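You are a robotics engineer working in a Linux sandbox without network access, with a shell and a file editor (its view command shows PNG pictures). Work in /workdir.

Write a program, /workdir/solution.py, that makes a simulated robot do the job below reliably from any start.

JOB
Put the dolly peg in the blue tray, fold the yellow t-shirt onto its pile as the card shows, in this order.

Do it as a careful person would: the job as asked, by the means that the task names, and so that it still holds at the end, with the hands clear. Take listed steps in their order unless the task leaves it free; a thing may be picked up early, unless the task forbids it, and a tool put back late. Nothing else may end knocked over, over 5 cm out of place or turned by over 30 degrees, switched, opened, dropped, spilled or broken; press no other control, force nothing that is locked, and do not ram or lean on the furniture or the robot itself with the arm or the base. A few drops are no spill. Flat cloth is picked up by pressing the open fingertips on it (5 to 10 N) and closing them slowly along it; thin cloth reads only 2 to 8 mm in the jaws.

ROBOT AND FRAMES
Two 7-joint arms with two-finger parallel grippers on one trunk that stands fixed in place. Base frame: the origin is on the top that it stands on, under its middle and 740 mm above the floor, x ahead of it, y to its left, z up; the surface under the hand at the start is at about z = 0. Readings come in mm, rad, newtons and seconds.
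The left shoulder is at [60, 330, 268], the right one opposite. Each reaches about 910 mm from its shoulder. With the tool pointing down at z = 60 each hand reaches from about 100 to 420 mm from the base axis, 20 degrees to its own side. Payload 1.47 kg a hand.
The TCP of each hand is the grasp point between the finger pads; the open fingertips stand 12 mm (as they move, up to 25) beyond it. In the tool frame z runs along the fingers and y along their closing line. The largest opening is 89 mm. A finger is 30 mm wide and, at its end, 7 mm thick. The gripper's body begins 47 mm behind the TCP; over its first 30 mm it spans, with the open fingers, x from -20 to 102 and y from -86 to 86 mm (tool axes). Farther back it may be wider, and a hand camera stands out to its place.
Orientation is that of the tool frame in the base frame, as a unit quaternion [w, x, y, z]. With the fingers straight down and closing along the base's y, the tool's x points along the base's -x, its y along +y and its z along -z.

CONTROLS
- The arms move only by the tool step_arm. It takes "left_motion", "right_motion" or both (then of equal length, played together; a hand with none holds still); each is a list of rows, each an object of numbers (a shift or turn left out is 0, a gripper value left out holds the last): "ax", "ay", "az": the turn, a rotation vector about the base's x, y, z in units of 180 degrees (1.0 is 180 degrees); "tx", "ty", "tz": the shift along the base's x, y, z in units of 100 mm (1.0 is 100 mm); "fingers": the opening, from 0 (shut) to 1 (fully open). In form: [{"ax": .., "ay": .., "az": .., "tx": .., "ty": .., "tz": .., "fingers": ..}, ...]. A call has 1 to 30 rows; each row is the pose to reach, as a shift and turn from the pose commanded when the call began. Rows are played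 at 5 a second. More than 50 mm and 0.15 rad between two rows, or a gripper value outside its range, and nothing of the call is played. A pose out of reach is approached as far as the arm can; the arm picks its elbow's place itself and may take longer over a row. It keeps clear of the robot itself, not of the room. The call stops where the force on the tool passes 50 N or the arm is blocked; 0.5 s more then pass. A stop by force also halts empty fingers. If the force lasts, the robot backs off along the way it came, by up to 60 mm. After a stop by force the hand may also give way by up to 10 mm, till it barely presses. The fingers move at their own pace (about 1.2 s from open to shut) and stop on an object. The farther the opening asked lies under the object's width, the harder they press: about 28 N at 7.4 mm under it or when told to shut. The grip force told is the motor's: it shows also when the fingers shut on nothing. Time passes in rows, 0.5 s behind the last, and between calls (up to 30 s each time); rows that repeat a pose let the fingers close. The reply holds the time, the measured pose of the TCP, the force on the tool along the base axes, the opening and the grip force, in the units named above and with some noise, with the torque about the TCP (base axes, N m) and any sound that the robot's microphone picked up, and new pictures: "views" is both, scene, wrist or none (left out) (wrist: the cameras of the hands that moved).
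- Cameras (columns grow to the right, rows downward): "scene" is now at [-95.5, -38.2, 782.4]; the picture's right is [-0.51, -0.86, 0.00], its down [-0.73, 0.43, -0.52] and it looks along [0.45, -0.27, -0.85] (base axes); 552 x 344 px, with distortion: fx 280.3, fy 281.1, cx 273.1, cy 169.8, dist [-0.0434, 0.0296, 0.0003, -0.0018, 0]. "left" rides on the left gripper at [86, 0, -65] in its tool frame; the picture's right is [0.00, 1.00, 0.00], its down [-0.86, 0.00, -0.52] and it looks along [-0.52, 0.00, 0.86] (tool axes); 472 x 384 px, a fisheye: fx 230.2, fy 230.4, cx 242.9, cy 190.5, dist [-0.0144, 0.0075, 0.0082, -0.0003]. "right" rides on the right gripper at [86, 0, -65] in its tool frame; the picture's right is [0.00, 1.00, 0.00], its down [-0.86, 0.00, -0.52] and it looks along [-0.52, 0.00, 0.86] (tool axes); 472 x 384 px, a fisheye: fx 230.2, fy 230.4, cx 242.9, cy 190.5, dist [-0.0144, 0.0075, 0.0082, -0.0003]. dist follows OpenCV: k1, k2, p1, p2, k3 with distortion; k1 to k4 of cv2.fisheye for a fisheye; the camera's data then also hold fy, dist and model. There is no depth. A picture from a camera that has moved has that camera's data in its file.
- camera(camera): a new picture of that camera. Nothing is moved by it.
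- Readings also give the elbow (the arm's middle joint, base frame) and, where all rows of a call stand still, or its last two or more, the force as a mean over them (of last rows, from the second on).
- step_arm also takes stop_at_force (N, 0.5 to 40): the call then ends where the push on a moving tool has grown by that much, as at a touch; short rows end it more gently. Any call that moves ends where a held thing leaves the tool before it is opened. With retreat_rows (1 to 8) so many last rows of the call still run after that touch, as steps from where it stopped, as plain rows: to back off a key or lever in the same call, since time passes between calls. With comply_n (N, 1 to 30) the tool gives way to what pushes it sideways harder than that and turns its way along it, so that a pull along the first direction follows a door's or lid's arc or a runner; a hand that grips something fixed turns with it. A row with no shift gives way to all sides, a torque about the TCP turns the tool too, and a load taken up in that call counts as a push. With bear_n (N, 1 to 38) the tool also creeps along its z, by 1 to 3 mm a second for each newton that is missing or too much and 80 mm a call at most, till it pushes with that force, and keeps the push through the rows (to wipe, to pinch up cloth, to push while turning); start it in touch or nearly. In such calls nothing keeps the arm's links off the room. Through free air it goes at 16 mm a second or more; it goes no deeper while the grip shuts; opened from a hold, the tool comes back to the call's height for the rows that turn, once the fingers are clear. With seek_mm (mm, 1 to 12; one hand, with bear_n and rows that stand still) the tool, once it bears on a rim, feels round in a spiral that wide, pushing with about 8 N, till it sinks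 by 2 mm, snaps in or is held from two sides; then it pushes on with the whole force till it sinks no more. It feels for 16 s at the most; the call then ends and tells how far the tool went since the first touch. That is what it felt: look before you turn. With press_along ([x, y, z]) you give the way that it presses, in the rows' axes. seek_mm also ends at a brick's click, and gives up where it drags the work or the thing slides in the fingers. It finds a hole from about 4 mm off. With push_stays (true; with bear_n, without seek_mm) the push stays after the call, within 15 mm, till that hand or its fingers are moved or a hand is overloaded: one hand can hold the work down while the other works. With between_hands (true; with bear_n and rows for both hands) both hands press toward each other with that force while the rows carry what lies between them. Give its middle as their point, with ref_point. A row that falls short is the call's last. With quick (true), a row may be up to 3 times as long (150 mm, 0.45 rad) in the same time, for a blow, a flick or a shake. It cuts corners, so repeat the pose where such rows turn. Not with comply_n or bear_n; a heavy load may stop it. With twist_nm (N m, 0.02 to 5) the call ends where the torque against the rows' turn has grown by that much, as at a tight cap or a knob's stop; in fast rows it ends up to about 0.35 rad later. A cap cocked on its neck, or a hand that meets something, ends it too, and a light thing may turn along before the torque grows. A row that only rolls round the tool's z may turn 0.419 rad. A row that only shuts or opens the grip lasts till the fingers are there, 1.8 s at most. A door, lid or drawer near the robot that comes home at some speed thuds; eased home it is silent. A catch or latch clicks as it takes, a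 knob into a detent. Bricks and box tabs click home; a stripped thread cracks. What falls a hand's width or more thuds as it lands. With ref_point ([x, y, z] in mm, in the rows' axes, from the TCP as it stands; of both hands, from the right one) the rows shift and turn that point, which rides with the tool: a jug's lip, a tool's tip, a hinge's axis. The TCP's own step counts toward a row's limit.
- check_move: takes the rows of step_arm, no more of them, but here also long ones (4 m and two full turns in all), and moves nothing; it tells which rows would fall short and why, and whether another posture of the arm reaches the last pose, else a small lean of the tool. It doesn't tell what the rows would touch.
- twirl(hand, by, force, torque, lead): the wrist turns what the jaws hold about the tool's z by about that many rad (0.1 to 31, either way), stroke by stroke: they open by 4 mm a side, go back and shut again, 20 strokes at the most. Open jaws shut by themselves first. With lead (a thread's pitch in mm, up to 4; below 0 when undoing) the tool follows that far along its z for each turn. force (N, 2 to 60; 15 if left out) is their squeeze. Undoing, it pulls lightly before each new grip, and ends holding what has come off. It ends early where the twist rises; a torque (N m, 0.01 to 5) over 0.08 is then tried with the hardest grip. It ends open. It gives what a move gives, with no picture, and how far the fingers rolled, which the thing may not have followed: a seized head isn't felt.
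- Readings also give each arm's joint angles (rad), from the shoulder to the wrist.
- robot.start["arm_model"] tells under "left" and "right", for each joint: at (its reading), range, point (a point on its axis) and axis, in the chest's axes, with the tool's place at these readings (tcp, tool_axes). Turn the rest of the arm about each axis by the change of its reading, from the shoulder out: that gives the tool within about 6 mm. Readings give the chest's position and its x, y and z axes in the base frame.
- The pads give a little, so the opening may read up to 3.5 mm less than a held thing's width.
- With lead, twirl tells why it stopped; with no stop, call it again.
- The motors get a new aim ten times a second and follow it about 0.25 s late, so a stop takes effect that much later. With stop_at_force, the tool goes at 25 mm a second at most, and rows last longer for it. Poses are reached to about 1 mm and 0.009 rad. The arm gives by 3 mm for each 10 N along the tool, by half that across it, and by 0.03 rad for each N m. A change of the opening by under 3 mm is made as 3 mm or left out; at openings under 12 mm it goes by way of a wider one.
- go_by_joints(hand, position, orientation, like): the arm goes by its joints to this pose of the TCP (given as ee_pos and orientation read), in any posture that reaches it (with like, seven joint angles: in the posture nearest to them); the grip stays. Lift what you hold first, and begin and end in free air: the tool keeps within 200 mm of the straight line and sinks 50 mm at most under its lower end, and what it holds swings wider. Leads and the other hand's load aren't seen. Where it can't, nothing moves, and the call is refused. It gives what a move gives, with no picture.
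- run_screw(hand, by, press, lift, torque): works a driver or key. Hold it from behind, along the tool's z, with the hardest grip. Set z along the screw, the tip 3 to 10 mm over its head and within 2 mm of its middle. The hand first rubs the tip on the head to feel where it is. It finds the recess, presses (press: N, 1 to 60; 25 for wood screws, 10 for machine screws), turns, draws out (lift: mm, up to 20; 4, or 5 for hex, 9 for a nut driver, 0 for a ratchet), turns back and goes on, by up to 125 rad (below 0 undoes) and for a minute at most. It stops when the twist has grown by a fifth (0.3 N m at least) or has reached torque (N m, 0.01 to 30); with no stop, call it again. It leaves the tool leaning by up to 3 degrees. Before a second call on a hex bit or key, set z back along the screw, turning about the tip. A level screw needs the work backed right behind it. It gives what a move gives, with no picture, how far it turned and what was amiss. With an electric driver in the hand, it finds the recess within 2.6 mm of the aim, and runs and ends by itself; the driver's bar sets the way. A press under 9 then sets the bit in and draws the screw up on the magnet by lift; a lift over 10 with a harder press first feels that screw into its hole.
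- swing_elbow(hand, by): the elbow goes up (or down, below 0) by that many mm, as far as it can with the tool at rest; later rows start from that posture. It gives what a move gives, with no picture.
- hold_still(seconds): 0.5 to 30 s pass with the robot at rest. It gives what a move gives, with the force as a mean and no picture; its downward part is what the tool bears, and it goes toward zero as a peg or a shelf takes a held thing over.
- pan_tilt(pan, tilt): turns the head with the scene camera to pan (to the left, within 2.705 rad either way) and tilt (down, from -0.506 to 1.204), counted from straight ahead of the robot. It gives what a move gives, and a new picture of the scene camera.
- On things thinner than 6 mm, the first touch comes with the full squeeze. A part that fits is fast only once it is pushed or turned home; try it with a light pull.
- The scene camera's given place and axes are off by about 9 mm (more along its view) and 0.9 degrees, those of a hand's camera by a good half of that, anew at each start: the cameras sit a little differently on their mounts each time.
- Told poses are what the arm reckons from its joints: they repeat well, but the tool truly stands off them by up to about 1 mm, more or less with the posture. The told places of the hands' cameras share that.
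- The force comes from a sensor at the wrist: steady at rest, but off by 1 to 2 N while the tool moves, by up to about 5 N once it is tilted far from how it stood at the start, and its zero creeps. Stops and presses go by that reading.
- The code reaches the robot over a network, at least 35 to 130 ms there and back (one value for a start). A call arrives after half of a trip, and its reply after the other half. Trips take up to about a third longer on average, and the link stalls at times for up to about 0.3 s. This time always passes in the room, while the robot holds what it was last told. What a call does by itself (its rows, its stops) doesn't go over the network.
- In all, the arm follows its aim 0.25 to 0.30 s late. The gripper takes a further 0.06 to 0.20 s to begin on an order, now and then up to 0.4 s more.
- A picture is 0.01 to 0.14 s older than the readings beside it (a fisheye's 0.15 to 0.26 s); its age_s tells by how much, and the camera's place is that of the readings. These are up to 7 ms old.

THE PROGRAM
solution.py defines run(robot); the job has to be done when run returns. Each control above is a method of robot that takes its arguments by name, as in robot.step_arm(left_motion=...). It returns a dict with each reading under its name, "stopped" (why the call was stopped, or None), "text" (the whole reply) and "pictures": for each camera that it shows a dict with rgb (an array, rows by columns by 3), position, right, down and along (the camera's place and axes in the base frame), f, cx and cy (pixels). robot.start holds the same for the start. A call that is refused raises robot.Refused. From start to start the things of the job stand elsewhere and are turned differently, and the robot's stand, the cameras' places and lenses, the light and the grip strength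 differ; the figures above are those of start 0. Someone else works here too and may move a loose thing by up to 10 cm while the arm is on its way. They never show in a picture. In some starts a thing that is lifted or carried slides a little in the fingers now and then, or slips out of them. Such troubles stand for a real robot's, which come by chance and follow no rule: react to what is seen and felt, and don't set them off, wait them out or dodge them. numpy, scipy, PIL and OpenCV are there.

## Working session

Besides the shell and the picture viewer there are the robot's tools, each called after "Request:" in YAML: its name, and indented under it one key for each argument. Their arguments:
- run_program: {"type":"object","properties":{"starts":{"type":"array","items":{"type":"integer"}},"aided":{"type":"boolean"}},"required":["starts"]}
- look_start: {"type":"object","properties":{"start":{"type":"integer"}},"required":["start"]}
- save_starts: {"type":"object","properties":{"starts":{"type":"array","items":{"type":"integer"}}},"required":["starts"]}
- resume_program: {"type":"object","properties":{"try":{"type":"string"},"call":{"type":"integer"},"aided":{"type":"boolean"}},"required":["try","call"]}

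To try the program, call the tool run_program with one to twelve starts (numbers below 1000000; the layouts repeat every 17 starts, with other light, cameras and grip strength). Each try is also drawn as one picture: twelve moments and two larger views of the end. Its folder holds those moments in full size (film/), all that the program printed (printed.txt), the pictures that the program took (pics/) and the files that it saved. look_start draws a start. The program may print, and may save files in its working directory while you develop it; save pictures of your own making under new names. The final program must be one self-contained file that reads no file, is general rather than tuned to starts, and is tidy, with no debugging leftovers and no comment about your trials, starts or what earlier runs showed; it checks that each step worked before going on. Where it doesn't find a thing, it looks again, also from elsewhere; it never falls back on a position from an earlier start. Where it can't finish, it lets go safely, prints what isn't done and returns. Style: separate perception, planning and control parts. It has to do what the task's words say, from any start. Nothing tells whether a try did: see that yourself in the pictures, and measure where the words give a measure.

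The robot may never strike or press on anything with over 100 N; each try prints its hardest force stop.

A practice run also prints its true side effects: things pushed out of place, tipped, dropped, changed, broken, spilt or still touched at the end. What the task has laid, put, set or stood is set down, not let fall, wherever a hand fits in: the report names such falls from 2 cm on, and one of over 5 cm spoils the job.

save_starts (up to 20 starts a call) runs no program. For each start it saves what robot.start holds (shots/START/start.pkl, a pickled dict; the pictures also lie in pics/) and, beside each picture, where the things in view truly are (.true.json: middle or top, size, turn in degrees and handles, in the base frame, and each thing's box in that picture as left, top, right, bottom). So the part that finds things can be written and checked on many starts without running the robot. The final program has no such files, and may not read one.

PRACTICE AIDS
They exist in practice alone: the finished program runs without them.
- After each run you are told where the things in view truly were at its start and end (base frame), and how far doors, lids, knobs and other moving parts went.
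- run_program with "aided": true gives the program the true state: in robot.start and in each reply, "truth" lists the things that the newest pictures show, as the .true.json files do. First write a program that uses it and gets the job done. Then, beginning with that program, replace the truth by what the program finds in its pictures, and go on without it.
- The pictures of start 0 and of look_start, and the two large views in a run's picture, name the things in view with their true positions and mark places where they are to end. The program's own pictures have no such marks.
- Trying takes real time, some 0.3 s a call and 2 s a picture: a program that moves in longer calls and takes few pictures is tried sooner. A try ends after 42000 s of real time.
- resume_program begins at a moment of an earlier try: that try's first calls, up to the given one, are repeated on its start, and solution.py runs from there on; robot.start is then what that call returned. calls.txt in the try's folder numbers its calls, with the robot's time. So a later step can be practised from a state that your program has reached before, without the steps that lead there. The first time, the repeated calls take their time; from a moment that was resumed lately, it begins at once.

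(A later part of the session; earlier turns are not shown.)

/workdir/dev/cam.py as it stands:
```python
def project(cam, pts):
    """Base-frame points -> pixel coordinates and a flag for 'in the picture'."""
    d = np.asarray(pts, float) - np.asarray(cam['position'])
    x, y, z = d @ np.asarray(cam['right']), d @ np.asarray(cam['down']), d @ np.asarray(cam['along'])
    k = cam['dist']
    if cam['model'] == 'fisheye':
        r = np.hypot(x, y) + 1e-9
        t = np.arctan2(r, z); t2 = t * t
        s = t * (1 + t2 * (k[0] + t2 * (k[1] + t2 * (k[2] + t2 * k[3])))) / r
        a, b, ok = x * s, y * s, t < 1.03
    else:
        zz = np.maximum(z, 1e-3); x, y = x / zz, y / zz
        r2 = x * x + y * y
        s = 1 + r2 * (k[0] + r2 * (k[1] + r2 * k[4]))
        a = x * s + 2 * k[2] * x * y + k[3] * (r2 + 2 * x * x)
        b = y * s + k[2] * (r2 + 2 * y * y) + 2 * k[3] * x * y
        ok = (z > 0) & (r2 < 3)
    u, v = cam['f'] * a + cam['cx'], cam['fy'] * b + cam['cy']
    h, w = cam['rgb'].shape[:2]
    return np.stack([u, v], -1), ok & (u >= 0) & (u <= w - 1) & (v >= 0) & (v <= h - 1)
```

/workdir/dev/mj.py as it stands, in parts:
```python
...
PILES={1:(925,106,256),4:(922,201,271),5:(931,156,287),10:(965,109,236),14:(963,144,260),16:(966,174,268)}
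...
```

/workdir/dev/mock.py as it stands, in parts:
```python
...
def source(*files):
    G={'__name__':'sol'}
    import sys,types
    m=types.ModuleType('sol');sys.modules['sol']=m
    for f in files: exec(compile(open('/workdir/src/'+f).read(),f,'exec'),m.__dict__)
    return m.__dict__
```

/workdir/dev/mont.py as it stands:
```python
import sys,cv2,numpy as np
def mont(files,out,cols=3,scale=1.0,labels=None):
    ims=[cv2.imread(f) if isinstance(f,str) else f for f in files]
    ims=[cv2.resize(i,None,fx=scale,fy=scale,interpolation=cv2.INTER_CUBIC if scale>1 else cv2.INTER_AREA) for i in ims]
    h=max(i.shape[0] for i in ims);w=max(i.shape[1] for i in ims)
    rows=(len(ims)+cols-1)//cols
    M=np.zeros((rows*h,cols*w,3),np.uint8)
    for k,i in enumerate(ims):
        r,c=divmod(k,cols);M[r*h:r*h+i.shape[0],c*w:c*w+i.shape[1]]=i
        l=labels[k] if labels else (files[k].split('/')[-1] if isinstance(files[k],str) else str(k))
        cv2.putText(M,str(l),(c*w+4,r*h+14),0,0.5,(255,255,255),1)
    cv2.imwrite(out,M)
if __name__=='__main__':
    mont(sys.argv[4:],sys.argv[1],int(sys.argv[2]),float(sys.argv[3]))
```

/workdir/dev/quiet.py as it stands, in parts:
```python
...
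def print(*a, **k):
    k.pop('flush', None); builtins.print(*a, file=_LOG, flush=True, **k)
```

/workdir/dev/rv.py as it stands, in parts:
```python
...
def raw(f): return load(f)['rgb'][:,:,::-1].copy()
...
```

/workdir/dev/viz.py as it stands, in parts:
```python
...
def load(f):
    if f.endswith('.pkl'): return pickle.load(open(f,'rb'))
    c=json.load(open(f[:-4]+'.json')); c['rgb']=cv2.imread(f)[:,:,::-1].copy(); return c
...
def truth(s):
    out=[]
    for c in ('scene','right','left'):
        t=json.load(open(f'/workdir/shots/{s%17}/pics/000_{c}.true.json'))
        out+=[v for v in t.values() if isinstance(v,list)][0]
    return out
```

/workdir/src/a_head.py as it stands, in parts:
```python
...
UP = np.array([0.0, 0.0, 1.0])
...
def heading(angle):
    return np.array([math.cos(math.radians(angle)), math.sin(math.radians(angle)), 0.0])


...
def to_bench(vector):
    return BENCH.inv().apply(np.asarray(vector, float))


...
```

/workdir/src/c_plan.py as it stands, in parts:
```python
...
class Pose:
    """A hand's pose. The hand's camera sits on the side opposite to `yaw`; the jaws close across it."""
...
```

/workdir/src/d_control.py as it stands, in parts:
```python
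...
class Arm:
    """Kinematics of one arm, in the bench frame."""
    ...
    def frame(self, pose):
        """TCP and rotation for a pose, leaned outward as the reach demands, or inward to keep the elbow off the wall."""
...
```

```bash
cd /workdir; cat dev/pv.py dev/rv.py dev/sm.py dev/mj.py; ls runs | tail -12; ls runs/012_start4
```

```text
from viz import *
import mock
G=mock.source('a_head.py','b_percept.py'); globals().update({k:v for k,v in G.items() if not k.startswith('__')})
Z=np.zeros(6)
def B(b): return b if isinstance(b,str) else '%s a%.1f L%.0f W%.0f'%(b.middle[:2].round(),b.frame.angle%360,b.length,b.width)
def tryit(f):
    try: return f()
    except Trouble as e: return str(e)
def show(pic,z,X=(-50,1200),Y=(-250,450),masks=None,polys=(),pts=()):
    grid=np.stack(np.meshgrid(*map(np.arange,MAP_SIZE)),-1)+MAP_ORIGIN
    im=pic.colours(grid,z).clip(0,255).astype('u1')[:,:,::-1].copy()
    for m,c in masks or []:
        cv2.drawContours(im,cv2.findContours(m.astype('u1'),cv2.RETR_LIST,cv2.CHAIN_APPROX_NONE)[0],-1,c,1)
    for p in polys: cv2.polylines(im,[np.rint(np.asarray(p)[:,:2]-MAP_ORIGIN).astype('i4')],True,(255,0,255),1)
    for p in pts: cv2.circle(im,tuple(int(v) for v in np.rint(np.asarray(p)[:2]-MAP_ORIGIN)),4,(0,0,255),1)
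    return im[Y[0]+250:Y[1]+250,X[0]+50:X[1]+50][::-1].copy()
from pv import *
def pics(run,s,pat): return sorted(glob.glob(f'/workdir/runs/{run:03d}_start{s}/*{pat}.pkl'))
def P_(f):
    c=load(f); return Picture(c,c['mount'] if c['mount'] is not None else Z)
def grid(im,X,Y,step=50):
    o=im.copy()
    for x in range(-500,1500,step): cv2.line(o,(x-X[0],0),(x-X[0],o.shape[0]),(255,255,255),1)
    for y in range(-500,1500,step): cv2.line(o,(0,Y[1]-1-y),(o.shape[1],Y[1]-1-y),(255,255,255),1)
    return cv2.addWeighted(im,.88,o,.12,0)
def top(f,z=4,X=(230,800),Y=(-50,400),**k): return grid(show(P_(f),z,X,Y,**k),X,Y)
def raw(f): return load(f)['rgb'][:,:,::-1].copy()
def inframe(f,frame,z,A=(-40,270),C=(-140,140),res=.5,boxes=()):
    """view in a frame: columns = along, rows = -across"""
    a,c=np.meshgrid(np.arange(*A,res),np.arange(C[1],C[0],-res))
    pts=frame.origin[:2]+a[...,None]*frame.along[:2]+c[...,None]*frame.across[:2]
    im=P_(f).colours(pts,z).clip(0,255).astype('u1')[:,:,::-1].copy()
    for b,col in boxes:
        l=frame.local(b.corners); cv2.polylines(im,[np.rint(np.c_[(l[:,0]-A[0])/res,(C[1]-l[:,1])/res]).astype('i4')],True,col,1)
    return im
"""one-line summaries of a run"""
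import sys,re,glob
r=int(sys.argv[1])
for d in sorted(glob.glob(f'/workdir/runs/{r:03d}_start*'),key=lambda d:int(d.split('start')[-1])):
    try: L=open(d+'/log.txt').read().split('\n')
    except: continue
    print(d.split('_')[-1],L[0][8:] if L[0].startswith('variant') else '')
    out=[];prev=0;mx=0
    for i,l in enumerate(L):
        m=re.search(r'real=(\d+)',l)
        if m: mx=max(mx,int(m[1])-prev);prev=int(m[1])
        if l.startswith('== ') and l.split()[1] in('turn_over','fold_side','fold_hem','stack'): out.append('|'+l.split()[1][-4:])
        if l.startswith('  bear') and not L[i+1].startswith('  bear'):
            w=re.findall(r' w([\d.]+)',l); out.append('p'+'/'.join(x for x in w if float(x)<13))
        if 'HELD' in l: out.append('H'+'/'.join(re.findall(r': ([\d.]+)',l)))
        if re.match(r'\s+find_(half_)?folded',l): out.append(re.sub(r' mid \[.*?\]| top\d+|Box|Half|F','',l.split('->')[-1].strip()))
        if 'FAILED' in l: out.append(l.strip()[:70])
    tops=re.findall(r'top ([\d.]+)\n','\n'.join(L)+'\n')
    print('   ',' '.join(out),'top',tops[-1:] ,'real',prev,'max',mx)
"""whole job on the kinematic mock, with stubbed perception"""
import sys,json,pickle,mock,numpy as np
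from viz import truth
PILES={1:(925,106,256),4:(922,201,271),5:(931,156,287),10:(965,109,236),14:(963,144,260),16:(966,174,268)}
def trial(n,var={},stub=None):
    G=mock.source('a_head.py','b_percept.py','c_plan.py','d_control.py','e_job.py')
    for k,x in var.items(): setattr(G['P'],k,x)
    Box,Frame,heading,tb=G['Box'],G['Frame'],G['heading'],G['to_bench']
    def box(c,a,L,W,top): return Box(Frame(np.array([c[0],c[1],0.])-L/2*heading(a),a),L,W,top)
    tr={t['name']:t for t in truth(n)[::-1]}
    p=[t for t in truth(n) if 'folded' in t['name'] and t['centre'][2]>20]
    pl=(*tb(p[0]['centre'])[:2],p[0]['yaw']+135) if p else PILES[n]
    pile=box(pl,pl[2],218,179,42); tray=box(tb(tr['blue tray']['centre']),tr['blue tray']['yaw']+135,150,100,30)
    peg=[box(tb(tr['dolly peg']['centre']),tr['dolly peg']['yaw']+45,100,16,16)]
    cx=450 if n in(0,7,8,12,13) else 500
    m=mock.Mock(G,n); m.camera=lambda camera: dict(m.read(),pictures={camera:None})
    G.update(Picture=lambda *a:None,TopView=lambda *a:None,spread_outline=lambda v:None,centre_of=lambda o:np.array([cx,85.,0]),fit_mount=lambda p:np.zeros(6),
      find_tray=lambda p:tray,find_peg=lambda p,z=8:peg[0] if z!=12 else box(tray.middle,tray.frame.angle,100,16,20),find_printed=lambda *a:(pile,pile.middle),height_of=lambda *a:42,
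      find_shirt=lambda p,h:G['Shirt'](Frame(np.array([cx,315.,0]),-90),447,332,423),
      find_half_folded=lambda p,e,pl:G['HalfFolded'](Frame(e.frame.point(0,-90),e.frame.angle),e.frame.point(0,166),e.frame.point(346,253)),
      find_folded=lambda p,e,pl:e)
    J=G['Job']; J.holds_peg=lambda s:True
    if stub: stub(G,m)
    for nm in('calibrate','stow_peg','find_pile','turn_over','fold_side','fold_hem','stack'):
        def wrap(f,nm=nm):
            def g(s,*a):
                old=m.tag;m.tag=nm;r=f(s,*a);m.tag=old;return r
            return g
        setattr(J,nm,wrap(getattr(J,nm)))
    G['run'](m); return m
if __name__=='__main__':
    ms=[(n,trial(n)) for n in map(int,sys.argv[1:])]
    for tag in ms[0][1].stats:
        print('%-10s'%tag,' '.join('%s=%.0f(%d)'%(k,*min((m.stats[tag][k],n) for n,m in ms if tag in m.stats)) for k in ms[0][1].stats[tag]))
011_start6
011_start8
012_start0
012_start1
012_start13
012_start2
012_start3
012_start4
012_start5
012_start6
012_start7
012_start8
01_calibrate.pkl
02_calibrate.pkl
03_calibrate.pkl
04_calibrate.pkl
05_calibrate.pkl
06_stow_peg.pkl
07_stow_peg.pkl
08_stow_peg.pkl
09_stow_peg.pkl
10_stow_peg.pkl
11_stow_peg.pkl
12_stow_peg.pkl
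13_stow_peg.pkl
14_turn_over.pkl
15_fold_side.pkl
16_fold_hem.pkl
17_fold_hem_left.pkl
18_fold_hem_right.pkl
19_fold_hem_left.pkl
20_fold_hem_right.pkl
21_fold_hem_left.pkl
22_fold_hem_right.pkl
23_fold_hem_left.pkl
24_fold_hem_right.pkl
25_fold_hem_left.pkl
26_fold_hem_right.pkl
27_stack.pkl
28_stack.pkl
29_stack.pkl
30_stack.pkl
31_stack_right.pkl
32_stack_right.pkl
33_stack_right.pkl
34_stack_right.pkl
35_stack_right.pkl
36_stack_right.pkl
37_stack_right.pkl
38_stack_right.pkl
39_stack.pkl
calls.txt
film
film.png
log.txt
pics
printed.txt
solution.py
```

View /workdir/start0/pics/000_scene.png

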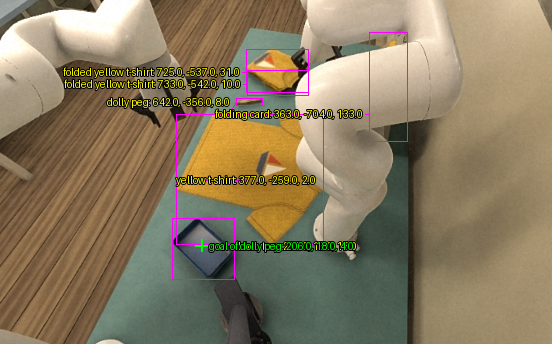

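View /workdir/dev/m1.png

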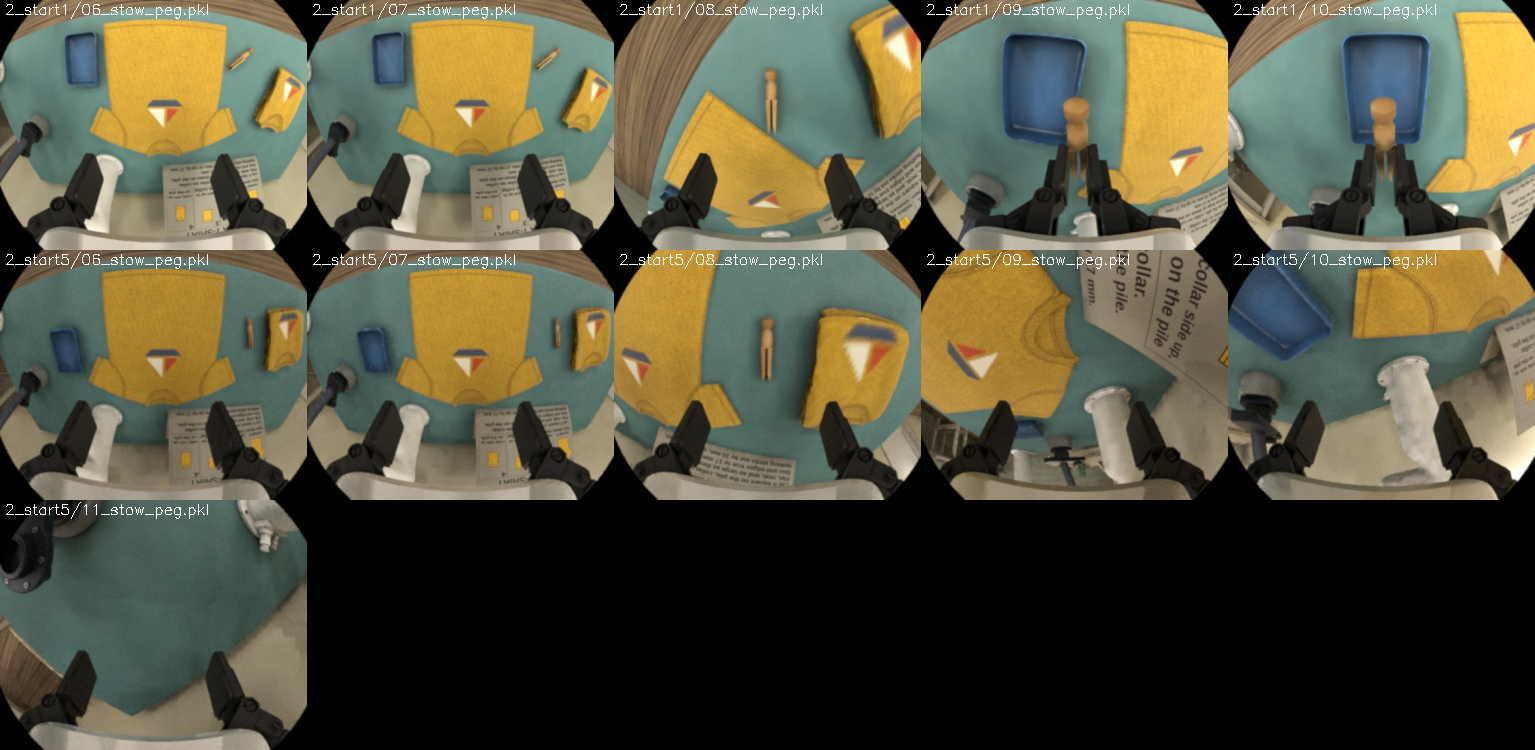

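```bash
cd /workdir; sed -n '/== stow_peg/,$p' runs/012_start1/log.txt | cut -c1-220; echo; sed -n '/== stow_peg/,$p' runs/012_start5/log.txt | cut -c1-200 | head -20; cat dev/mock.py dev/viz.py
```

```text
== stow_peg
  jump #17 t=25.5 real=95 l [200 480 250] F[0 0 0] w88.8 q7=-0.49 eY282 | r [477 164 320] F[-1  0  0] w88.8 q7=-0.51 eY-207
    pic 06_stow_peg #19
    find_tray -> Box(F(258,148 a85.0) mid [265. 223.] L150 W104 top30)
  jump #20 t=28.4 real=106 l [200 480 250] F[0 0 0] w88.8 q7=-0.49 eY282 | r [476 164 320] F[0 0 0] w88.8 q7=-0.51 eY-207
    pic 07_stow_peg #22
    find_peg -> Box(F(679,195 a41.6) mid [717. 229.] L102 W24 top16)
  jump #23 t=31.5 real=118 l [200 480 250] F[0 0 0] w88.8 q7=-0.49 eY282 | r [717 229 123] F[0 0 0] w88.8 q7=0.03 eY-56
    pic 08_stow_peg #25
    find_peg -> Box(F(676,191 a41.7) mid [715. 226.] L105 W18 top16)
  step #26 t=35.1 real=131 l [200 480 250] F[0 0 0] w88.8 q7=-0.49 eY282 | r [716 227   3] F[ 0 -1  0] w48.8 q7=0.03 eY-33
  step #27 t=36.8 real=138 l [200 480 250] F[0 0 0] w88.8 q7=-0.49 eY282 | r [715 227   3] F[ 0 -1  0] w15.6 q7=0.04 eY-32
  step #28 t=37.9 real=143 l [200 480 250] F[0 0 0] w88.8 q7=-0.49 eY282 | r [715 226  45] F[0 0 0] w15.6 q7=0.03 eY-42
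  step #29 t=40.2 real=154 l [200 480 250] F[0 0 0] w88.8 q7=-0.49 eY282 | r [451 224  48] F[0 0 0] w15.6 q7=0.04 eY-98
  step #30 t=42.4 real=164 l [200 480 250] F[0 0 0] w88.8 q7=-0.48 eY282 | r [264 203 110] F[-1  0  0] w15.6 q7=0.07 eY-172
    pic 09_stow_peg #32
    find_tray -> Box(F(193,154 a74.1) mid [214. 229.] L155 W103 top30)
  step #33 t=45.3 real=180 l [200 480 250] F[0 0 0] w88.8 q7=-0.48 eY282 | r [209 209 110] F[ 0 -1  0] w15.6 q7=0.41 eY-163
    pic 10_stow_peg #35
    find_tray -> Box(F(196,154 a74.8) mid [216. 229.] L155 W104 top30)
  step #36 t=48.7 real=199 l [200 480 250] F[0 0 0] w88.8 q7=-0.48 eY282 | r [215 234  20] F[-1 -2  4] w0.0 q7=0.53 eY-80
     > stops so far: 1, the hardest at 50 N
     > stopped in row 6 (right hand): the force on the tool passed its limit at 50 N (the readings are from after the stop); the commanded pose is now the measured one

== stow_peg
  jump #17 t=26.4 real=98 l [200 480 250] F[0 0 0] w88.9 q7=-0.48 eY283 | r [476 164 320] F[0 0 0] w88.9 q7=-0.51 eY-208
    pic 06_stow_peg #19
    find_tray -> Box(F(189,20 a86.8) mid [193.  98.] L156 W113 top30)
  jump #20 t=29.4 real=109 l [200 480 250] F[0 0 0] w88.9 q7=-0.48 eY283 | r [475 164 320] F[0 0 0] w88.9 q7=-0.51 eY-208
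    pic 07_stow_peg #22
    find_peg -> Box(F(784,103 a106.6) mid [770. 152.] L102 W26 top16)
  jump #23 t=32.6 real=122 l [200 480 250] F[0 0 0] w88.9 q7=-0.48 eY283 | r [770 152 123] F[0 0 0] w88.9 q7=-1.25 eY-83
    pic 08_stow_peg #25
    find_peg -> Box(F(571,-122 a172.1) mid [ 521. -115.] L100 W17 top16)
  jump #26 t=36.8 real=137 l [200 480 250] F[0 0 0] w88.9 q7=-0.48 eY283 | r [ 521 -115  129] F[0 0 0] w88.9 q7=0.44 eY-202
    pic 09_stow_peg #28
    find_peg -> Box(F(248,-30 a65.4) mid [271.  19.] L108 W18 top16)
  jump #29 t=40.5 real=151 l [200 480 250] F[0 0 0] w88.9 q7=-0.48 eY283 | r [270  19 131] F[0 0 0] w88.9 q7=0.45 eY-211
    pic 10_stow_peg #31
    find_peg -> Box(F(-59,-240 a51.3) mid [ -26. -200.] L104 W28 top16)
  jump #32 t=45.7 real=169 l [200 480 250] F[0 0 0] w88.9 q7=-0.48 eY283 | r [ -27 -200  126] F[0 0 0] w88.9 q7=2.25 eY-197
    pic 11_stow_peg #34
    find_peg FAILED NotSeen('the dolly peg is not in view')
  jump #35 t=50.6 real=186 l [200 480 250] F[0 0 0] w88.9 q7=-0.48 eY283 | r [155 130 269] F[0 0 0] w88.9 q7=1.61 eY-188
"""kinematic stand-in for the robot"""
import numpy as np, math, pickle
from scipy.spatial.transform import Rotation
def seg_dist(a,b,c,d):
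    t=np.linspace(0,1,12)[:,None];P=a+(b-a)*t;Q=c+(d-c)*t
    return np.linalg.norm(P[:,None]-Q[None],axis=2).min()
class Mock:
    class Refused(Exception): pass
    def __init__(s,G,n,verbose=True):
        s.G=G;s.start=pickle.load(open(f'/workdir/shots/{n}/start.pkl','rb'));s.v=verbose
        s.A={h:G['Arm'](s.start,h) for h in('left','right')}
        s.q={h:np.array(s.start[h+'_joint angles']) for h in s.A};s.t=0;s.w={h:88.8 for h in s.A};s.tag='';s.stats={};s.trace=[]
    def read(s):
        B=s.G['BENCH'];r=dict(stopped=None,text='',time=s.t,pictures={})
        for h,A in s.A.items():
            p,R,P,_=A.forward(s.q[h]);x=(B*R).as_quat()
            r[h+'_ee_pos']=B.apply(p);r[h+'_orientation']=[x[3],*x[:3]];r[h+'_joint angles']=s.q[h].copy();r[h+'_width']=s.w[h];r[h+'_force']=[0,0,0];r[h+'_elbow']=B.apply(P[3])
        return r
    def ik(s,h,p,R,q):
        A=s.A[h];q=q.copy()
        for k in range(12):
            p0,R0,P,Ax=A.forward(q);e=np.r_[(p-p0)/300,(R*R0.inv()).as_rotvec()]
            if np.abs(e).max()<3e-4:break
            J=np.vstack([np.cross(Ax,p0-P).T/300,Ax.T]);dq=J.T@np.linalg.solve(J@J.T+1e-4*np.eye(6),e)
            q=np.clip(q+dq/max(1,np.abs(dq).max()/.2),*A.limits.T)
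        return q,np.abs(e).max()*300
    def body(s,h):
        p,R,P,Ax=s.A[h].forward(s.q[h]);x,y,z=R.as_matrix().T
        w5=P[4]+Ax[4]*((P[5]-P[4])@Ax[4])
        el=P[3]-Ax[3]*((P[3]-s.A[h].shoulder)@Ax[3])
        return dict(fore=(el,w5,50),wrist=(w5,p-247*z,50),hand=(p-247*z,p-70*z,45),cam=(p+80*x-65*z,p+80*x-90*z,28),jaw=(p-55*z+45*y,p-55*z-45*y,20),up=(s.A[h].shoulder,el,55))
    def note(s,err):
        b={h:s.body(h) for h in s.A};o={}
        o['gap']=min(seg_dist(u[0],u[1],v[0],v[1])-u[2]-v[2] for u in b['left'].values() for v in b['right'].values())
        o['elbY']=b['right']['fore'][0][1]
        o['col']=min(seg_dist(b[h][k][0],b[h][k][1],s.A[g].shoulder*[1,1,0],s.A[g].shoulder)-b[h][k][2]-65 for h in b for g in b for k in('hand','cam','jaw'))
        card=1e3
        for k,(a,c,r) in b['right'].items():
            for t in np.linspace(0,1,6):
                p=a+(c-a)*t;zc=np.clip(p[2],0,265);Xc=max(p[0],480);foot=np.interp(Xc,[480,646,716,1100],[-140,-100,-87,-114])
                card=min(card,np.linalg.norm([p[0]-Xc,max(0,p[1]-(foot-96*zc/265))*.94,p[2]-zc])-r)
        o['card']=card
        for h in s.A:
            m=np.minimum(s.q[h]-s.A[h].limits[:,0],s.A[h].limits[:,1]-s.q[h]);o[h[0]+'lim']=100*m.min()
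            o[h[0]+'lean']=-math.degrees(math.acos(min(1,-s.A[h].forward(s.q[h])[1].apply([0,0,1.])[2])))
        o['err']=-err
        d=s.stats.setdefault(s.tag,{})
        for k,v in o.items(): d[k]=min(d.get(k,1e9),v)
        d['t']=s.t
        s.trace.append((s.tag,s.t,{h:(s.A[h].forward(s.q[h])[0].round(),s.q[h].round(2)) for h in s.A},o))
    def step_arm(s,**a):
        B=s.G['BENCH'];hs=[h for h in s.A if h+'_motion' in a];f={h:s.A[h].forward(s.q[h])[:2] for h in hs};last={h:(np.zeros(3),Rotation.identity()) for h in hs}
        for i in range(len(a[hs[0]+'_motion'])):
            err=0
            for h in hs:
                r=a[h+'_motion'][i];d=B.inv().apply([r['tx'],r['ty'],r['tz']])*100;R=Rotation.from_rotvec(B.inv().apply([r['ax'],r['ay'],r['az']])*math.pi)
                assert np.linalg.norm(d-last[h][0])<=50 and (R*last[h][1].inv()).magnitude()<=.15
                last[h]=(d,R);s.q[h],e=s.ik(h,f[h][0]+d,R*f[h][1],s.q[h]);err=max(err,e)
                if 'fingers' in r: assert 0<=r['fingers']<=1; s.w[h]=max(5,r['fingers']*89)
            s.t+=.2;s.note(err)
        s.t+=.6;return s.read()
    def go_by_joints(s,hand,position,orientation,like):
        B=s.G['BENCH'];R=B.inv()*Rotation.from_quat([*orientation[1:],orientation[0]])
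        q,e=s.ik(hand,B.inv().apply(position),R,np.array(like));q0=s.q[hand]
        for t in np.linspace(0,1,8)[1:]: s.q[hand]=q0+(q-q0)*t;s.note(e)
        s.t+=2.5;return s.read()
    def hold_still(s,seconds): s.t+=seconds;return s.read()
    def camera(s,camera): return s.read()
    def report(s):
        for k,d in s.stats.items(): print('%-10s'%k,' '.join('%s=%.0f'%x for x in d.items()))
    def dump(s,tag,every=3,hands=('right',)):
        for t in [t for t in s.trace if t[0]==tag][::every]:
            print('%.1f'%t[1],*[(' '.join('%4.0f'%v for v in t[2][h][0])+' |'+' '.join('%5.2f'%v for v in t[2][h][1])) for h in hands],'gap %.0f elb %.0f card %.0f err %.0f'%(t[3]['gap'],t[3]['elbY'],t[3]['card'],t[3]['err']))
def source(*files):
    G={'__name__':'sol'}
    import sys,types
    m=types.ModuleType('sol');sys.modules['sol']=m
    for f in files: exec(compile(open('/workdir/src/'+f).read(),f,'exec'),m.__dict__)
    return m.__dict__
import glob,json,os,sys
exec(open('/workdir/dev/base.py').read()); exec(open('/workdir/dev/kin.py').read()); exec(open('/workdir/dev/cam.py').read())
from mont import mont
np.set_printoptions(precision=2,suppress=True,linewidth=200)
S=math.sqrt(.5)
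def xy(u,v): return np.array([(u+v)*S,(u-v)*S])
def uv(p): p=np.asarray(p); return np.array([(p[...,0]+p[...,1])*S,(p[...,0]-p[...,1])*S]).T
def load(f):
    if f.endswith('.pkl'): return pickle.load(open(f,'rb'))
    c=json.load(open(f[:-4]+'.json')); c['rgb']=cv2.imread(f)[:,:,::-1].copy(); return c
def ortho(cam,z=3,U=(-400,420),V=(50,1150),res=1.0,grid=True):
    # image: columns = v, rows = -u
    vs=np.arange(V[0],V[1],res); us=np.arange(U[1],U[0],-res)
    vv,uu=np.meshgrid(vs,us)
    P=np.stack([(uu+vv)*S,(uu-vv)*S,np.full_like(uu,z)],-1)
    px,ok=project(cam,P)
    im=cv2.remap(cam['rgb'][:,:,::-1].copy(),px[...,0].astype('f4'),px[...,1].astype('f4'),cv2.INTER_CUBIC); im[~ok]=0
    if grid:
        o=im.copy()
        for v in range(-500,1500,50):
            x=int(round((v-V[0])/res)); cv2.line(o,(x,0),(x,o.shape[0]),(255,255,255) if v%100==0 else (160,160,160),1)
        for u in range(-500,1500,50):
            y=int(round((U[1]-u)/res)); cv2.line(o,(0,y),(o.shape[1],y),(255,255,255) if u%100==0 else (160,160,160),1)
        im=cv2.addWeighted(im,.75,o,.25,0)
        for v in range(-500,1500,100): cv2.putText(im,str(v),(int((v-V[0])/res)+2,im.shape[0]-4),0,.4,(255,255,255),1)
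        for u in range(-500,1500,100): cv2.putText(im,str(u),(2,int((U[1]-u)/res)-2),0,.4,(255,255,255),1)
    return im
def truth(s):
    out=[]
    for c in ('scene','right','left'):
        t=json.load(open(f'/workdir/shots/{s%17}/pics/000_{c}.true.json'))
        out+=[v for v in t.values() if isinstance(v,list)][0]
    return out
```

```bash
cd /workdir/dev; python3 sm.py 12; for s in 4 0 3; do echo S$s; sed -n '/== stack/,$p' ../runs/012_start$s/log.txt | grep -E "truth|bear|HELD|find_" | cut -c1-200 | head -16; done
```

```text
start0 0 {}
    |over p4.0/3.6 H4.0/3.6 |side ((264,83 a-16.3) corner [ -6. 246.] tip [328. 350.]) p2.0/2.8 H2.0/2.4 |_hem ((296,183 a-16.1) L439 W182) p4.4/4.8 H4.0/4.8 |tack ((391,141 a-15.8) L233 W201) p6.8 H6.4 top ['88.0'] real 3472 max 262
start1 1 {'aa': 22, 'ag': 30, 'ca': 9, 'cg': 30, 'pitch': 20}
     top [] real 199 max 19
start2 2 {'aa': 15, 'ag': 40, 'ab': -3, 'ca': 22, 'cg': 30, 'roll': 145}
    |over p3.3/4.3 p3.3/4.0 H3.3/4.0 |side ((292,70 a-14.9) corner [268. 335.] tip [314. 331.]) top ['38.0'] real 2149 max 303
start3 3 {'aa': 28, 'ag': 40, 'ca': 15, 'cg': 42, 'ch': 52}
    |over p3.2/4.1 H3.2/4.1 |side ((270,74 a-15.2) corner [ -8. 244.] tip [324. 350.]) p2.4/1.6 H2.4/1.6 |_hem ((300,176 a-15.1) L438 W184) p5.1/6.5 H5.1/5.7 |tack ((389,138 a-15.4) L236 W205) p6.5 H4.9 top ['90.0'] real 3454 max 274
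start4 4 {'ch': 52, 'ct': 25, 'drag': 150}
    |over p5.1/3.2 H5.1/3.2 |side ((266,75 a-15.1) corner [ -3. 246.] tip [330. 348.]) p3.5/2.9 H2.4/2.4 |_hem ((296,174 a-15.1) L438 W178) p4.0/4.0 H4.0/4.0 |tack ((393,128 a-13.4) L232 W201) p5.6 H5.1 top ['91.0'] real 3381 max 288
start5 5 {'aa': 22, 'ag': 30, 'ca': 15, 'cg': 42, 'cs': 28, 'pitch': 40}
    find_peg FAILED NotSeen('the dolly peg is not in view') top [] real 186 max 18
start6 6 {'ab': 4, 'ct': 0, 'gd': 44}
    |over p4.1/3.3 H3.7/3.3 |side ((269,72 a-14.8) corner [ -6. 237.] tip [321. 346.]) p3.3/1.9 H3.0/1.9 |_hem ((298,171 a-14.5) L438 W183) p5.2/4.1 H5.2/3.7 |tack ((395,127 a-13.2) L232 W204) p8.5 H8.1 top ['98.0'] real 3454 max 160
start7 7 {'aa': 15, 'ag': 40, 'parts': (0.5, 0), 'ci': 22}
    |over p3.9/3.9 H3.9/3.9 |side ((265,78 a-15.6) corner [ -5. 250.] tip [330. 349.]) p2.5/2.5 H2.5/2.5 |_hem ((296,178 a-15.4) L439 W180) p6.4/4.5 H5.9/4.5 |tack ((393,141 a-14.0) L232 W203) p6.4 H4.8 top ['87.0'] real 3456 max 289
start8 8 {'aa': 28, 'ag': 40, 'ca': 9, 'cg': 30, 'ci': 22, 'gd': 26}
    |over p3.6/4.0 H3.6/4.0 |side ((263,78 a-15.7) corner [ -8. 241.] tip [323. 351.]) p4.0/2.5 H2.5/2.5 |_hem ((292,178 a-15.5) L439 W180) p6.8/3.2 p6.8/4.3 H6.8/4.3 |tack ((388,126 a-12.6) L233 W201) p6.8 H6.5 top ['95.0'] real 3780 max 323
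start13 13 {'aa': 22, 'ag': 54, 'ca': 18, 'cg': 48, 'ch': 52, 'roll': 195}
    |over p3.9/3.9 H4.3/3.9 |side ((259,77 a-15.1) corner [ -9. 231.] tip [321. 344.]) p2.7/2.3 H2.3/2.0 |_hem ((289,176 a-14.7) L437 W182) p6.6/4.7 H6.6/4.7 |tack ((402,132 a-16.2) L238 W200) p7.0 H6.6 top ['88.0'] real 3633 max 290
S4
      truth [[607, 46, 2], [636, 134, 2], [474, 47, 17], [512, 175, 5], [583, 89, 2]] top 35.0
    find_folded -> Box(F(393,128 a-13.4) mid [506. 101.] L232 W201 top10)
      truth [[607, 46, 2], [636, 134, 2], [474, 47, 17], [512, 175, 5], [583, 89, 2]] top 35.0
    find_printed -> Box(F(922,313 a-90.1) mid [921. 205.] L216 W187 top35) [915. 276.   0.]
      truth [[607, 46, 2], [636, 134, 2], [474, 47, 17], [512, 175, 5], [583, 89, 2]] top 35.0
      truth [[607, 46, 2], [636, 134, 2], [474, 47, 17], [512, 175, 5], [583, 89, 2]] top 35.0
    find_printed -> Box(F(923,319 a-88.7) mid [926. 208.] L222 W178 top35) [916.2 277.5   0. ]
    find_printed -> Box(F(925,311 a-89.2) mid [926. 202.] L217 W178 top35) [915.4 277.    0. ]
    find_printed -> Box(F(925,312 a-89.2) mid [926. 202.] L219 W180 top32) [915.7 277.6   0. ]
      truth [[606, 45, 2], [634, 135, 2], [472, 50, 17], [512, 175, 5], [583, 89, 2]] top 35.0
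  bear #123 t=192.1 real=2796 l [200 480 250] F[0 0 0] w17.9 q7=-0.48 eY284 | r [409 126   8] F[-1 -2  7] w40.3 q7=2.86 eY-139
  bear #124 t=193.3 real=2836 l [200 480 250] F[0 0 0] w17.9 q7=-0.48 eY284 | r [409 127   9] F[ 1 -2  8] w28.0 q7=2.86 eY-139
  bear #125 t=194.7 real=2885 l [200 480 250] F[0 0 0] w17.9 q7=-0.48 eY284 | r [409 128   8] F[ 1 -2  9] w15.2 q7=2.86 eY-139
  bear #126 t=196.1 real=2947 l [200 480 250] F[0 0 0] w17.9 q7=-0.48 eY284 | r [408 128   8] F[1 1 8] w5.6 q7=2.85 eY-138
      truth [[593, 47, 4], [622, 139, 2], [459, 47, 18], [501, 174, 5], [573, 90, 2]] top 47.0
    HELD stack {'right': 5.1}
S0
      truth [[599, 49, 2], [631, 142, 2], [465, 62, 15], [502, 178, 11], [581, 102, 2]] top 34.0
    find_folded -> Box(F(391,141 a-15.8) mid [503. 109.] L233 W201 top10)
      truth [[599, 49, 2], [631, 142, 2], [465, 62, 15], [502, 178, 11], [581, 102, 2]] top 34.0
    find_printed -> Box(F(945,231 a-117.9) mid [894. 135.] L218 W189 top35) [922.4 204.8   0. ]
      truth [[599, 49, 2], [631, 142, 2], [465, 62, 15], [502, 178, 11], [581, 102, 2]] top 34.0
      truth [[599, 49, 2], [631, 142, 2], [465, 62, 15], [502, 178, 11], [581, 102, 2]] top 34.0
    find_printed -> Box(F(946,236 a-116.3) mid [897. 136.] L222 W180 top35) [921.2 205.    0. ]
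    find_printed -> Box(F(944,232 a-116.5) mid [896. 134.] L219 W180 top35) [920.2 205.2   0. ]
    find_printed -> Box(F(945,232 a-116.4) mid [896. 134.] L219 W181 top34) [920.3 205.4   0. ]
      truth [[598, 47, 2], [631, 144, 2], [465, 63, 15], [502, 178, 11], [581, 102, 2]] top 38.0
  bear #124 t=188.9 real=2748 l [200 480 250] F[0 0 0] w18.0 q7=-0.48 eY284 | r [406 138   8] F[-1 -2  8] w40.8 q7=2.87 eY-130
  bear #125 t=190.2 real=2798 l [200 480 250] F[0 0 0] w18.0 q7=-0.48 eY284 | r [407 139   9] F[ 2 -3  8] w28.8 q7=2.87 eY-131
  bear #126 t=191.6 real=2869 l [200 480 250] F[0 0 0] w18.0 q7=-0.48 eY284 | r [406 140   9] F[ 1 -2  8] w15.9 q7=2.87 eY-131
  bear #127 t=192.9 real=2942 l [200 480 250] F[0 0 0] w18.0 q7=-0.48 eY284 | r [406 139   9] F[ 1 -1  8] w6.8 q7=2.86 eY-132
      truth [[583, 52, 2], [611, 148, 2], [449, 63, 15], [482, 178, 11], [564, 105, 2]] top 51.0
    HELD stack {'right': 6.4}
S3
      truth [[592, 54, 2], [630, 131, 2], [475, 66, 14], [506, 177, 10], [581, 100, 2]] top 35.0
    find_folded -> Box(F(389,138 a-15.4) mid [503. 106.] L236 W205 top10)
      truth [[592, 54, 2], [630, 131, 2], [475, 66, 14], [506, 177, 10], [581, 100, 2]] top 35.0
    find_printed -> Box(F(923,244 a-95.9) mid [911. 134.] L221 W189 top35) [913.2 204.7   0. ]
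      truth [[592, 54, 2], [630, 131, 2], [475, 66, 14], [506, 177, 10], [581, 100, 2]] top 35.0
      truth [[592, 54, 2], [630, 131, 2], [475, 66, 14], [506, 177, 10], [581, 100, 2]] top 35.0
    find_printed -> Box(F(923,244 a-94.5) mid [914. 133.] L225 W179 top35) [912.1 203.1   0. ]
    find_printed -> Box(F(924,237 a-94.9) mid [915. 128.] L219 W180 top35) [911.3 203.3   0. ]
    find_printed -> Box(F(924,238 a-95.0) mid [915. 128.] L221 W181 top33) [911.4 203.6   0. ]
      truth [[590, 54, 2], [627, 134, 2], [473, 67, 14], [504, 177, 10], [580, 100, 2]] top 34.0
  bear #124 t=200.7 real=2774 l [201 480 250] F[0 0 0] w18.1 q7=-0.48 eY284 | r [404 135   7] F[-1 -2  8] w40.8 q7=2.86 eY-134
  bear #125 t=202.0 real=2821 l [201 480 250] F[0 0 0] w18.1 q7=-0.48 eY284 | r [405 136   8] F[ 1 -2  7] w28.4 q7=2.86 eY-134
  bear #126 t=203.3 real=2868 l [201 480 250] F[0 0 0] w18.1 q7=-0.48 eY284 | r [404 136   9] F[ 1 -1  7] w14.9 q7=2.85 eY-134
  bear #127 t=204.8 real=2930 l [201 480 250] F[ 0 -1  0] w18.1 q7=-0.48 eY283 | r [405 136   9] F[ 0 -1  8] w6.5 q7=2.86 eY-133
      truth [[578, 59, 3], [613, 139, 2], [461, 68, 15], [489, 179, 10], [567, 105, 2]] top 51.0
    HELD stack {'right': 4.9}
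```

```bash
cd /workdir/dev; cat > t.py <<'E'
from rv import *
ims=[];lab=[]
for s in (4,0):
    fs=sorted(glob.glob(f'/workdir/runs/012_start{s}/*stack*.pkl'))
    for f in [fs[0]]+fs[3:]:
        ims.append(raw(f));lab.append(f'{s} '+f.split('/')[-1][:-4])
mont(ims[:20],'m1.png',5,.8,lab)
E
python3 t.py
```

```text
(no output)
```

View /workdir/dev/m1.png

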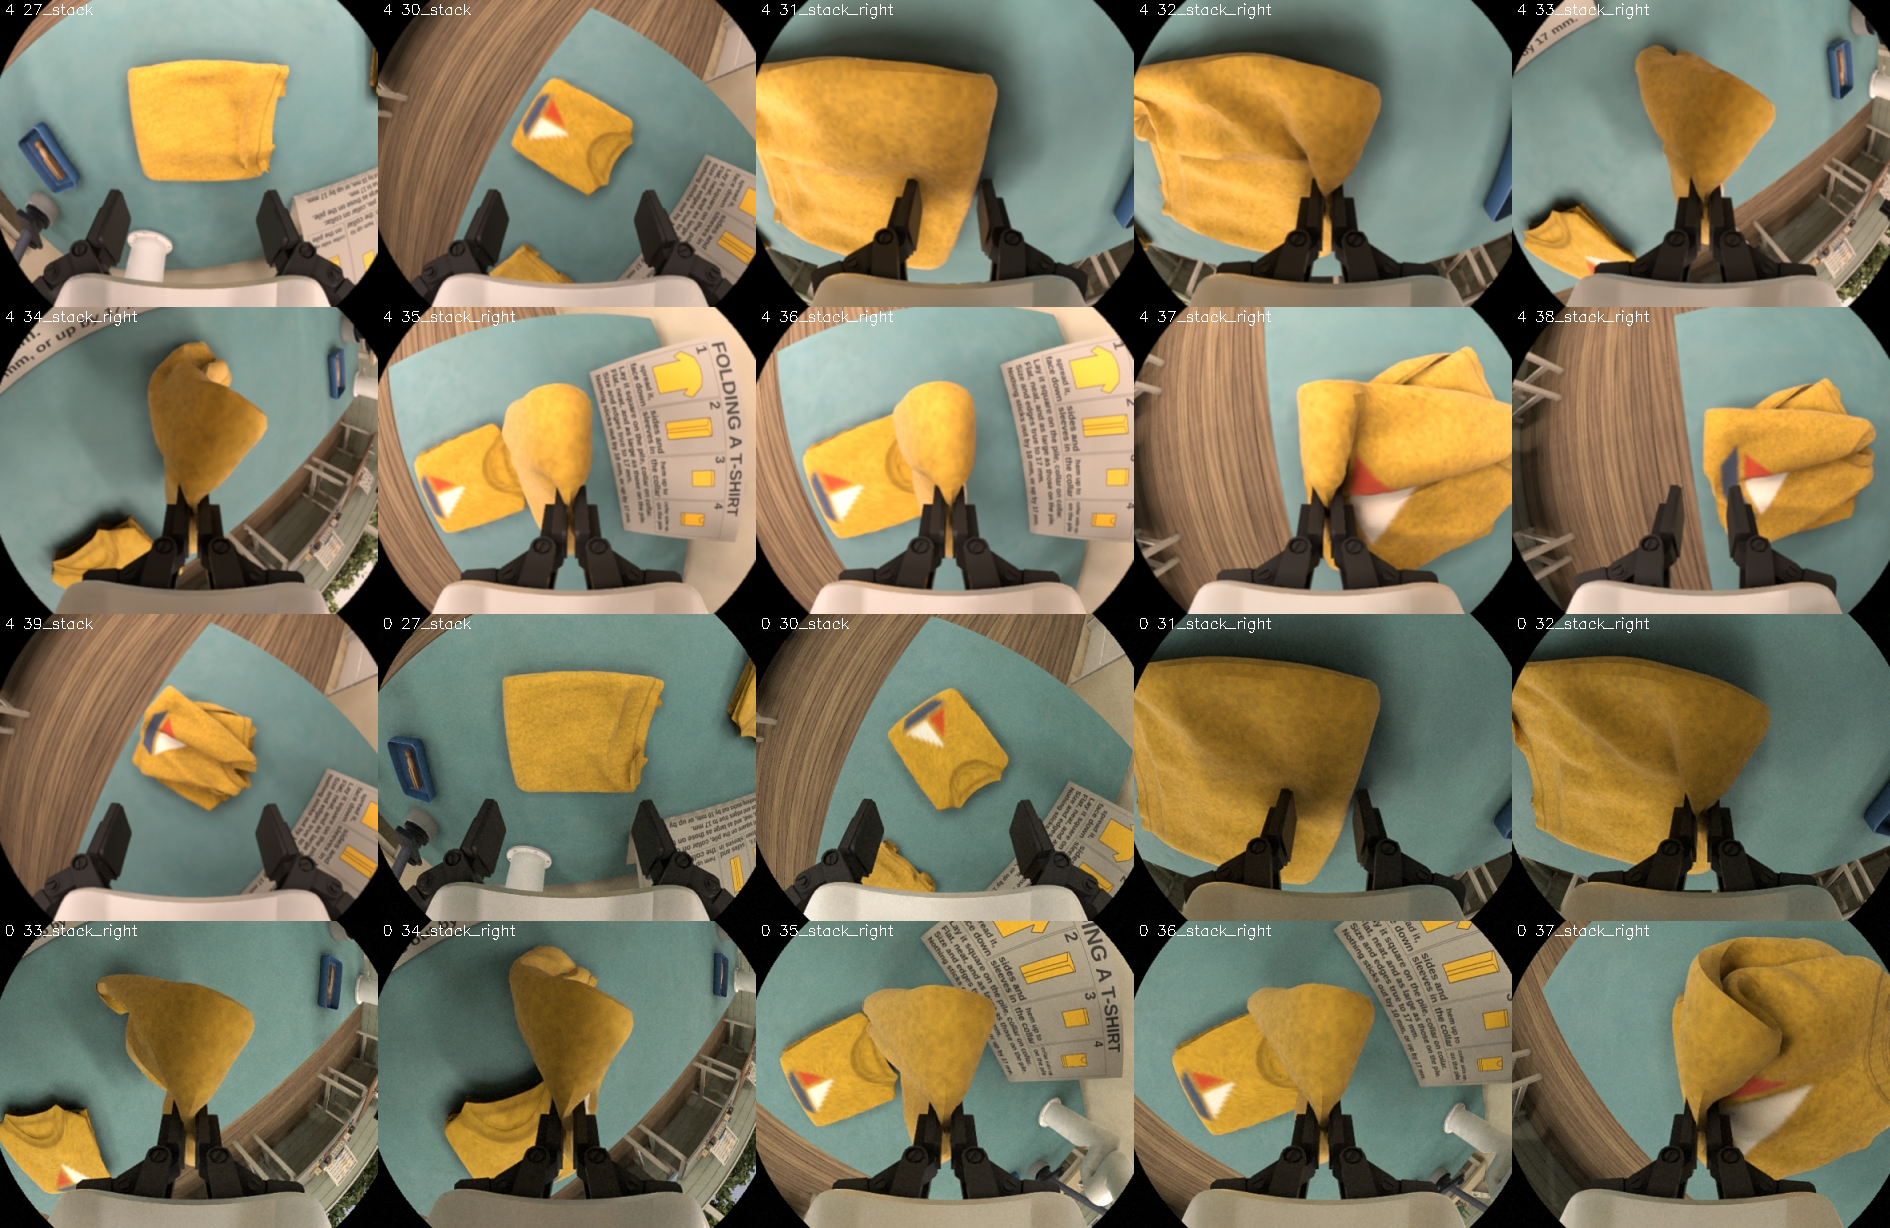

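```bash
cd /workdir/dev; cat > t.py <<'E'
import mock,pickle,numpy as np,math
from viz import truth
from mj import PILES
G=mock.source('a_head.py','b_percept.py','c_plan.py','d_control.py');globals().update({k:v for k,v in G.items() if not k.startswith('__')})
for n in range(17):
    st=pickle.load(open(f'/workdir/shots/{n}/start.pkl','rb'));A=Arm(st,'right')
    p=[t for t in truth(n) if 'folded' in t['name'] and t['centre'][2]>20]
    pl=(*to_bench(p[0]['centre'])[:2],p[0]['yaw']+135) if p else PILES[n]
    c=np.array([pl[0],pl[1],0]);a=pl[2]%360
    out=[]
    for d,r in((a+90,80),(a+180,100)):
        tip=c+r*heading(d)+65*UP
        tcp,R=A.frame(Pose(tip,d+270))
        out.append('d%.0f lean%.0f'%(np.linalg.norm((tip-A.shoulder)[:2]),math.degrees(math.acos(-R.apply([0,0,1])[2]))))
    print(n,c[:2].round(),round(a),out, A.shoulder.round())
E
python3 t.py; python3 -c "
import pickle;s=pickle.load(open('/workdir/shots/0/start.pkl','rb'));print(s['arm_model']['right'])"
```

```text
0 [892. 133.] 243 ['d746 lean7', 'd780 lean15'] [ 276. -191.  268.]
1 [925 106] 256 ['d778 lean15', 'd780 lean15'] [ 276. -191.  268.]
2 [912.  59.] 265 ['d756 lean10', 'd734 lean5'] [ 276. -191.  268.]
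3 [911. 128.] 265 ['d781 lean15', 'd768 lean12'] [ 276. -191.  268.]
4 [922 201] 271 ['d826 lean26', 'd811 lean22'] [ 276. -191.  268.]
5 [931 156] 287 ['d820 lean25', 'd767 lean12'] [ 276. -191.  268.]
6 [969.  94.] 298 ['d830 lean27', 'd747 lean8'] [ 276. -191.  268.]
7 [905. 150.] 296 ['d796 lean19', 'd727 lean4'] [ 276. -191.  268.]
8 [887.  78.] 272 ['d742 lean7', 'd710 lean0'] [ 276. -191.  268.]
9 [945. 100.] 246 ['d786 lean16', 'd806 lean21'] [ 276. -191.  268.]
10 [965 109] 236 ['d798 lean19', 'd838 lean29'] [ 276. -191.  268.]
11 [956.  81.] 278 ['d810 lean22', 'd763 lean11'] [ 276. -191.  268.]
12 [891.  96.] 282 ['d757 lean10', 'd708 lean0'] [ 276. -191.  268.]
13 [890. 112.] 238 ['d730 lean4', 'd771 lean13'] [ 276. -191.  268.]
14 [963 144] 260 ['d830 lean27', 'd827 lean27'] [ 276. -191.  268.]
15 [933.  57.] 249 ['d764 lean11', 'd772 lean13'] [ 276. -191.  268.]
16 [966 174] 268 ['d851 lean33', 'd835 lean29'] [ 276. -191.  268.]
{'at': [-1.24459, -0.39148, 0.74578, 2.24519, 0.27821, 1.19922, 2.50053], 'range': [[-3.05433, 3.05433], [-2.02458, 2.05949], [-3.05433, 3.05433], [-0.05236, 3.15905], [-3.05433, 3.05433], [-1.65806, 3.10669], [-3.05433, 3.05433]], 'point': [[60.0, -330.0, 0.0], [60.0, -330.0, 0.0], [24.2, -224.1, 270.9], [69.3, -246.4, 285.6], [359.9, -436.4, 232.4], [359.9, -436.4, 232.4], [421.1, -482.3, 135.8]], 'axis': [[0.0, 0.0, 1.0], [0.9473, 0.3205, 0.0], [-0.1223, 0.3614, 0.9243], [0.4949, 0.8295, -0.2589], [0.7483, -0.5583, -0.3583], [0.5972, 0.8021, -0.0027], [0.0025, -0.0052, -1.0]], 'slides': [False, False, False, False, False, False, False], 'tcp': [421.4, -483.1, -14.0], 'tool_axes': [[-1.0, -0.0012, -0.0025], [-0.0011, 1.0, -0.0052], [0.0025, -0.0052, -1.0]]}
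```

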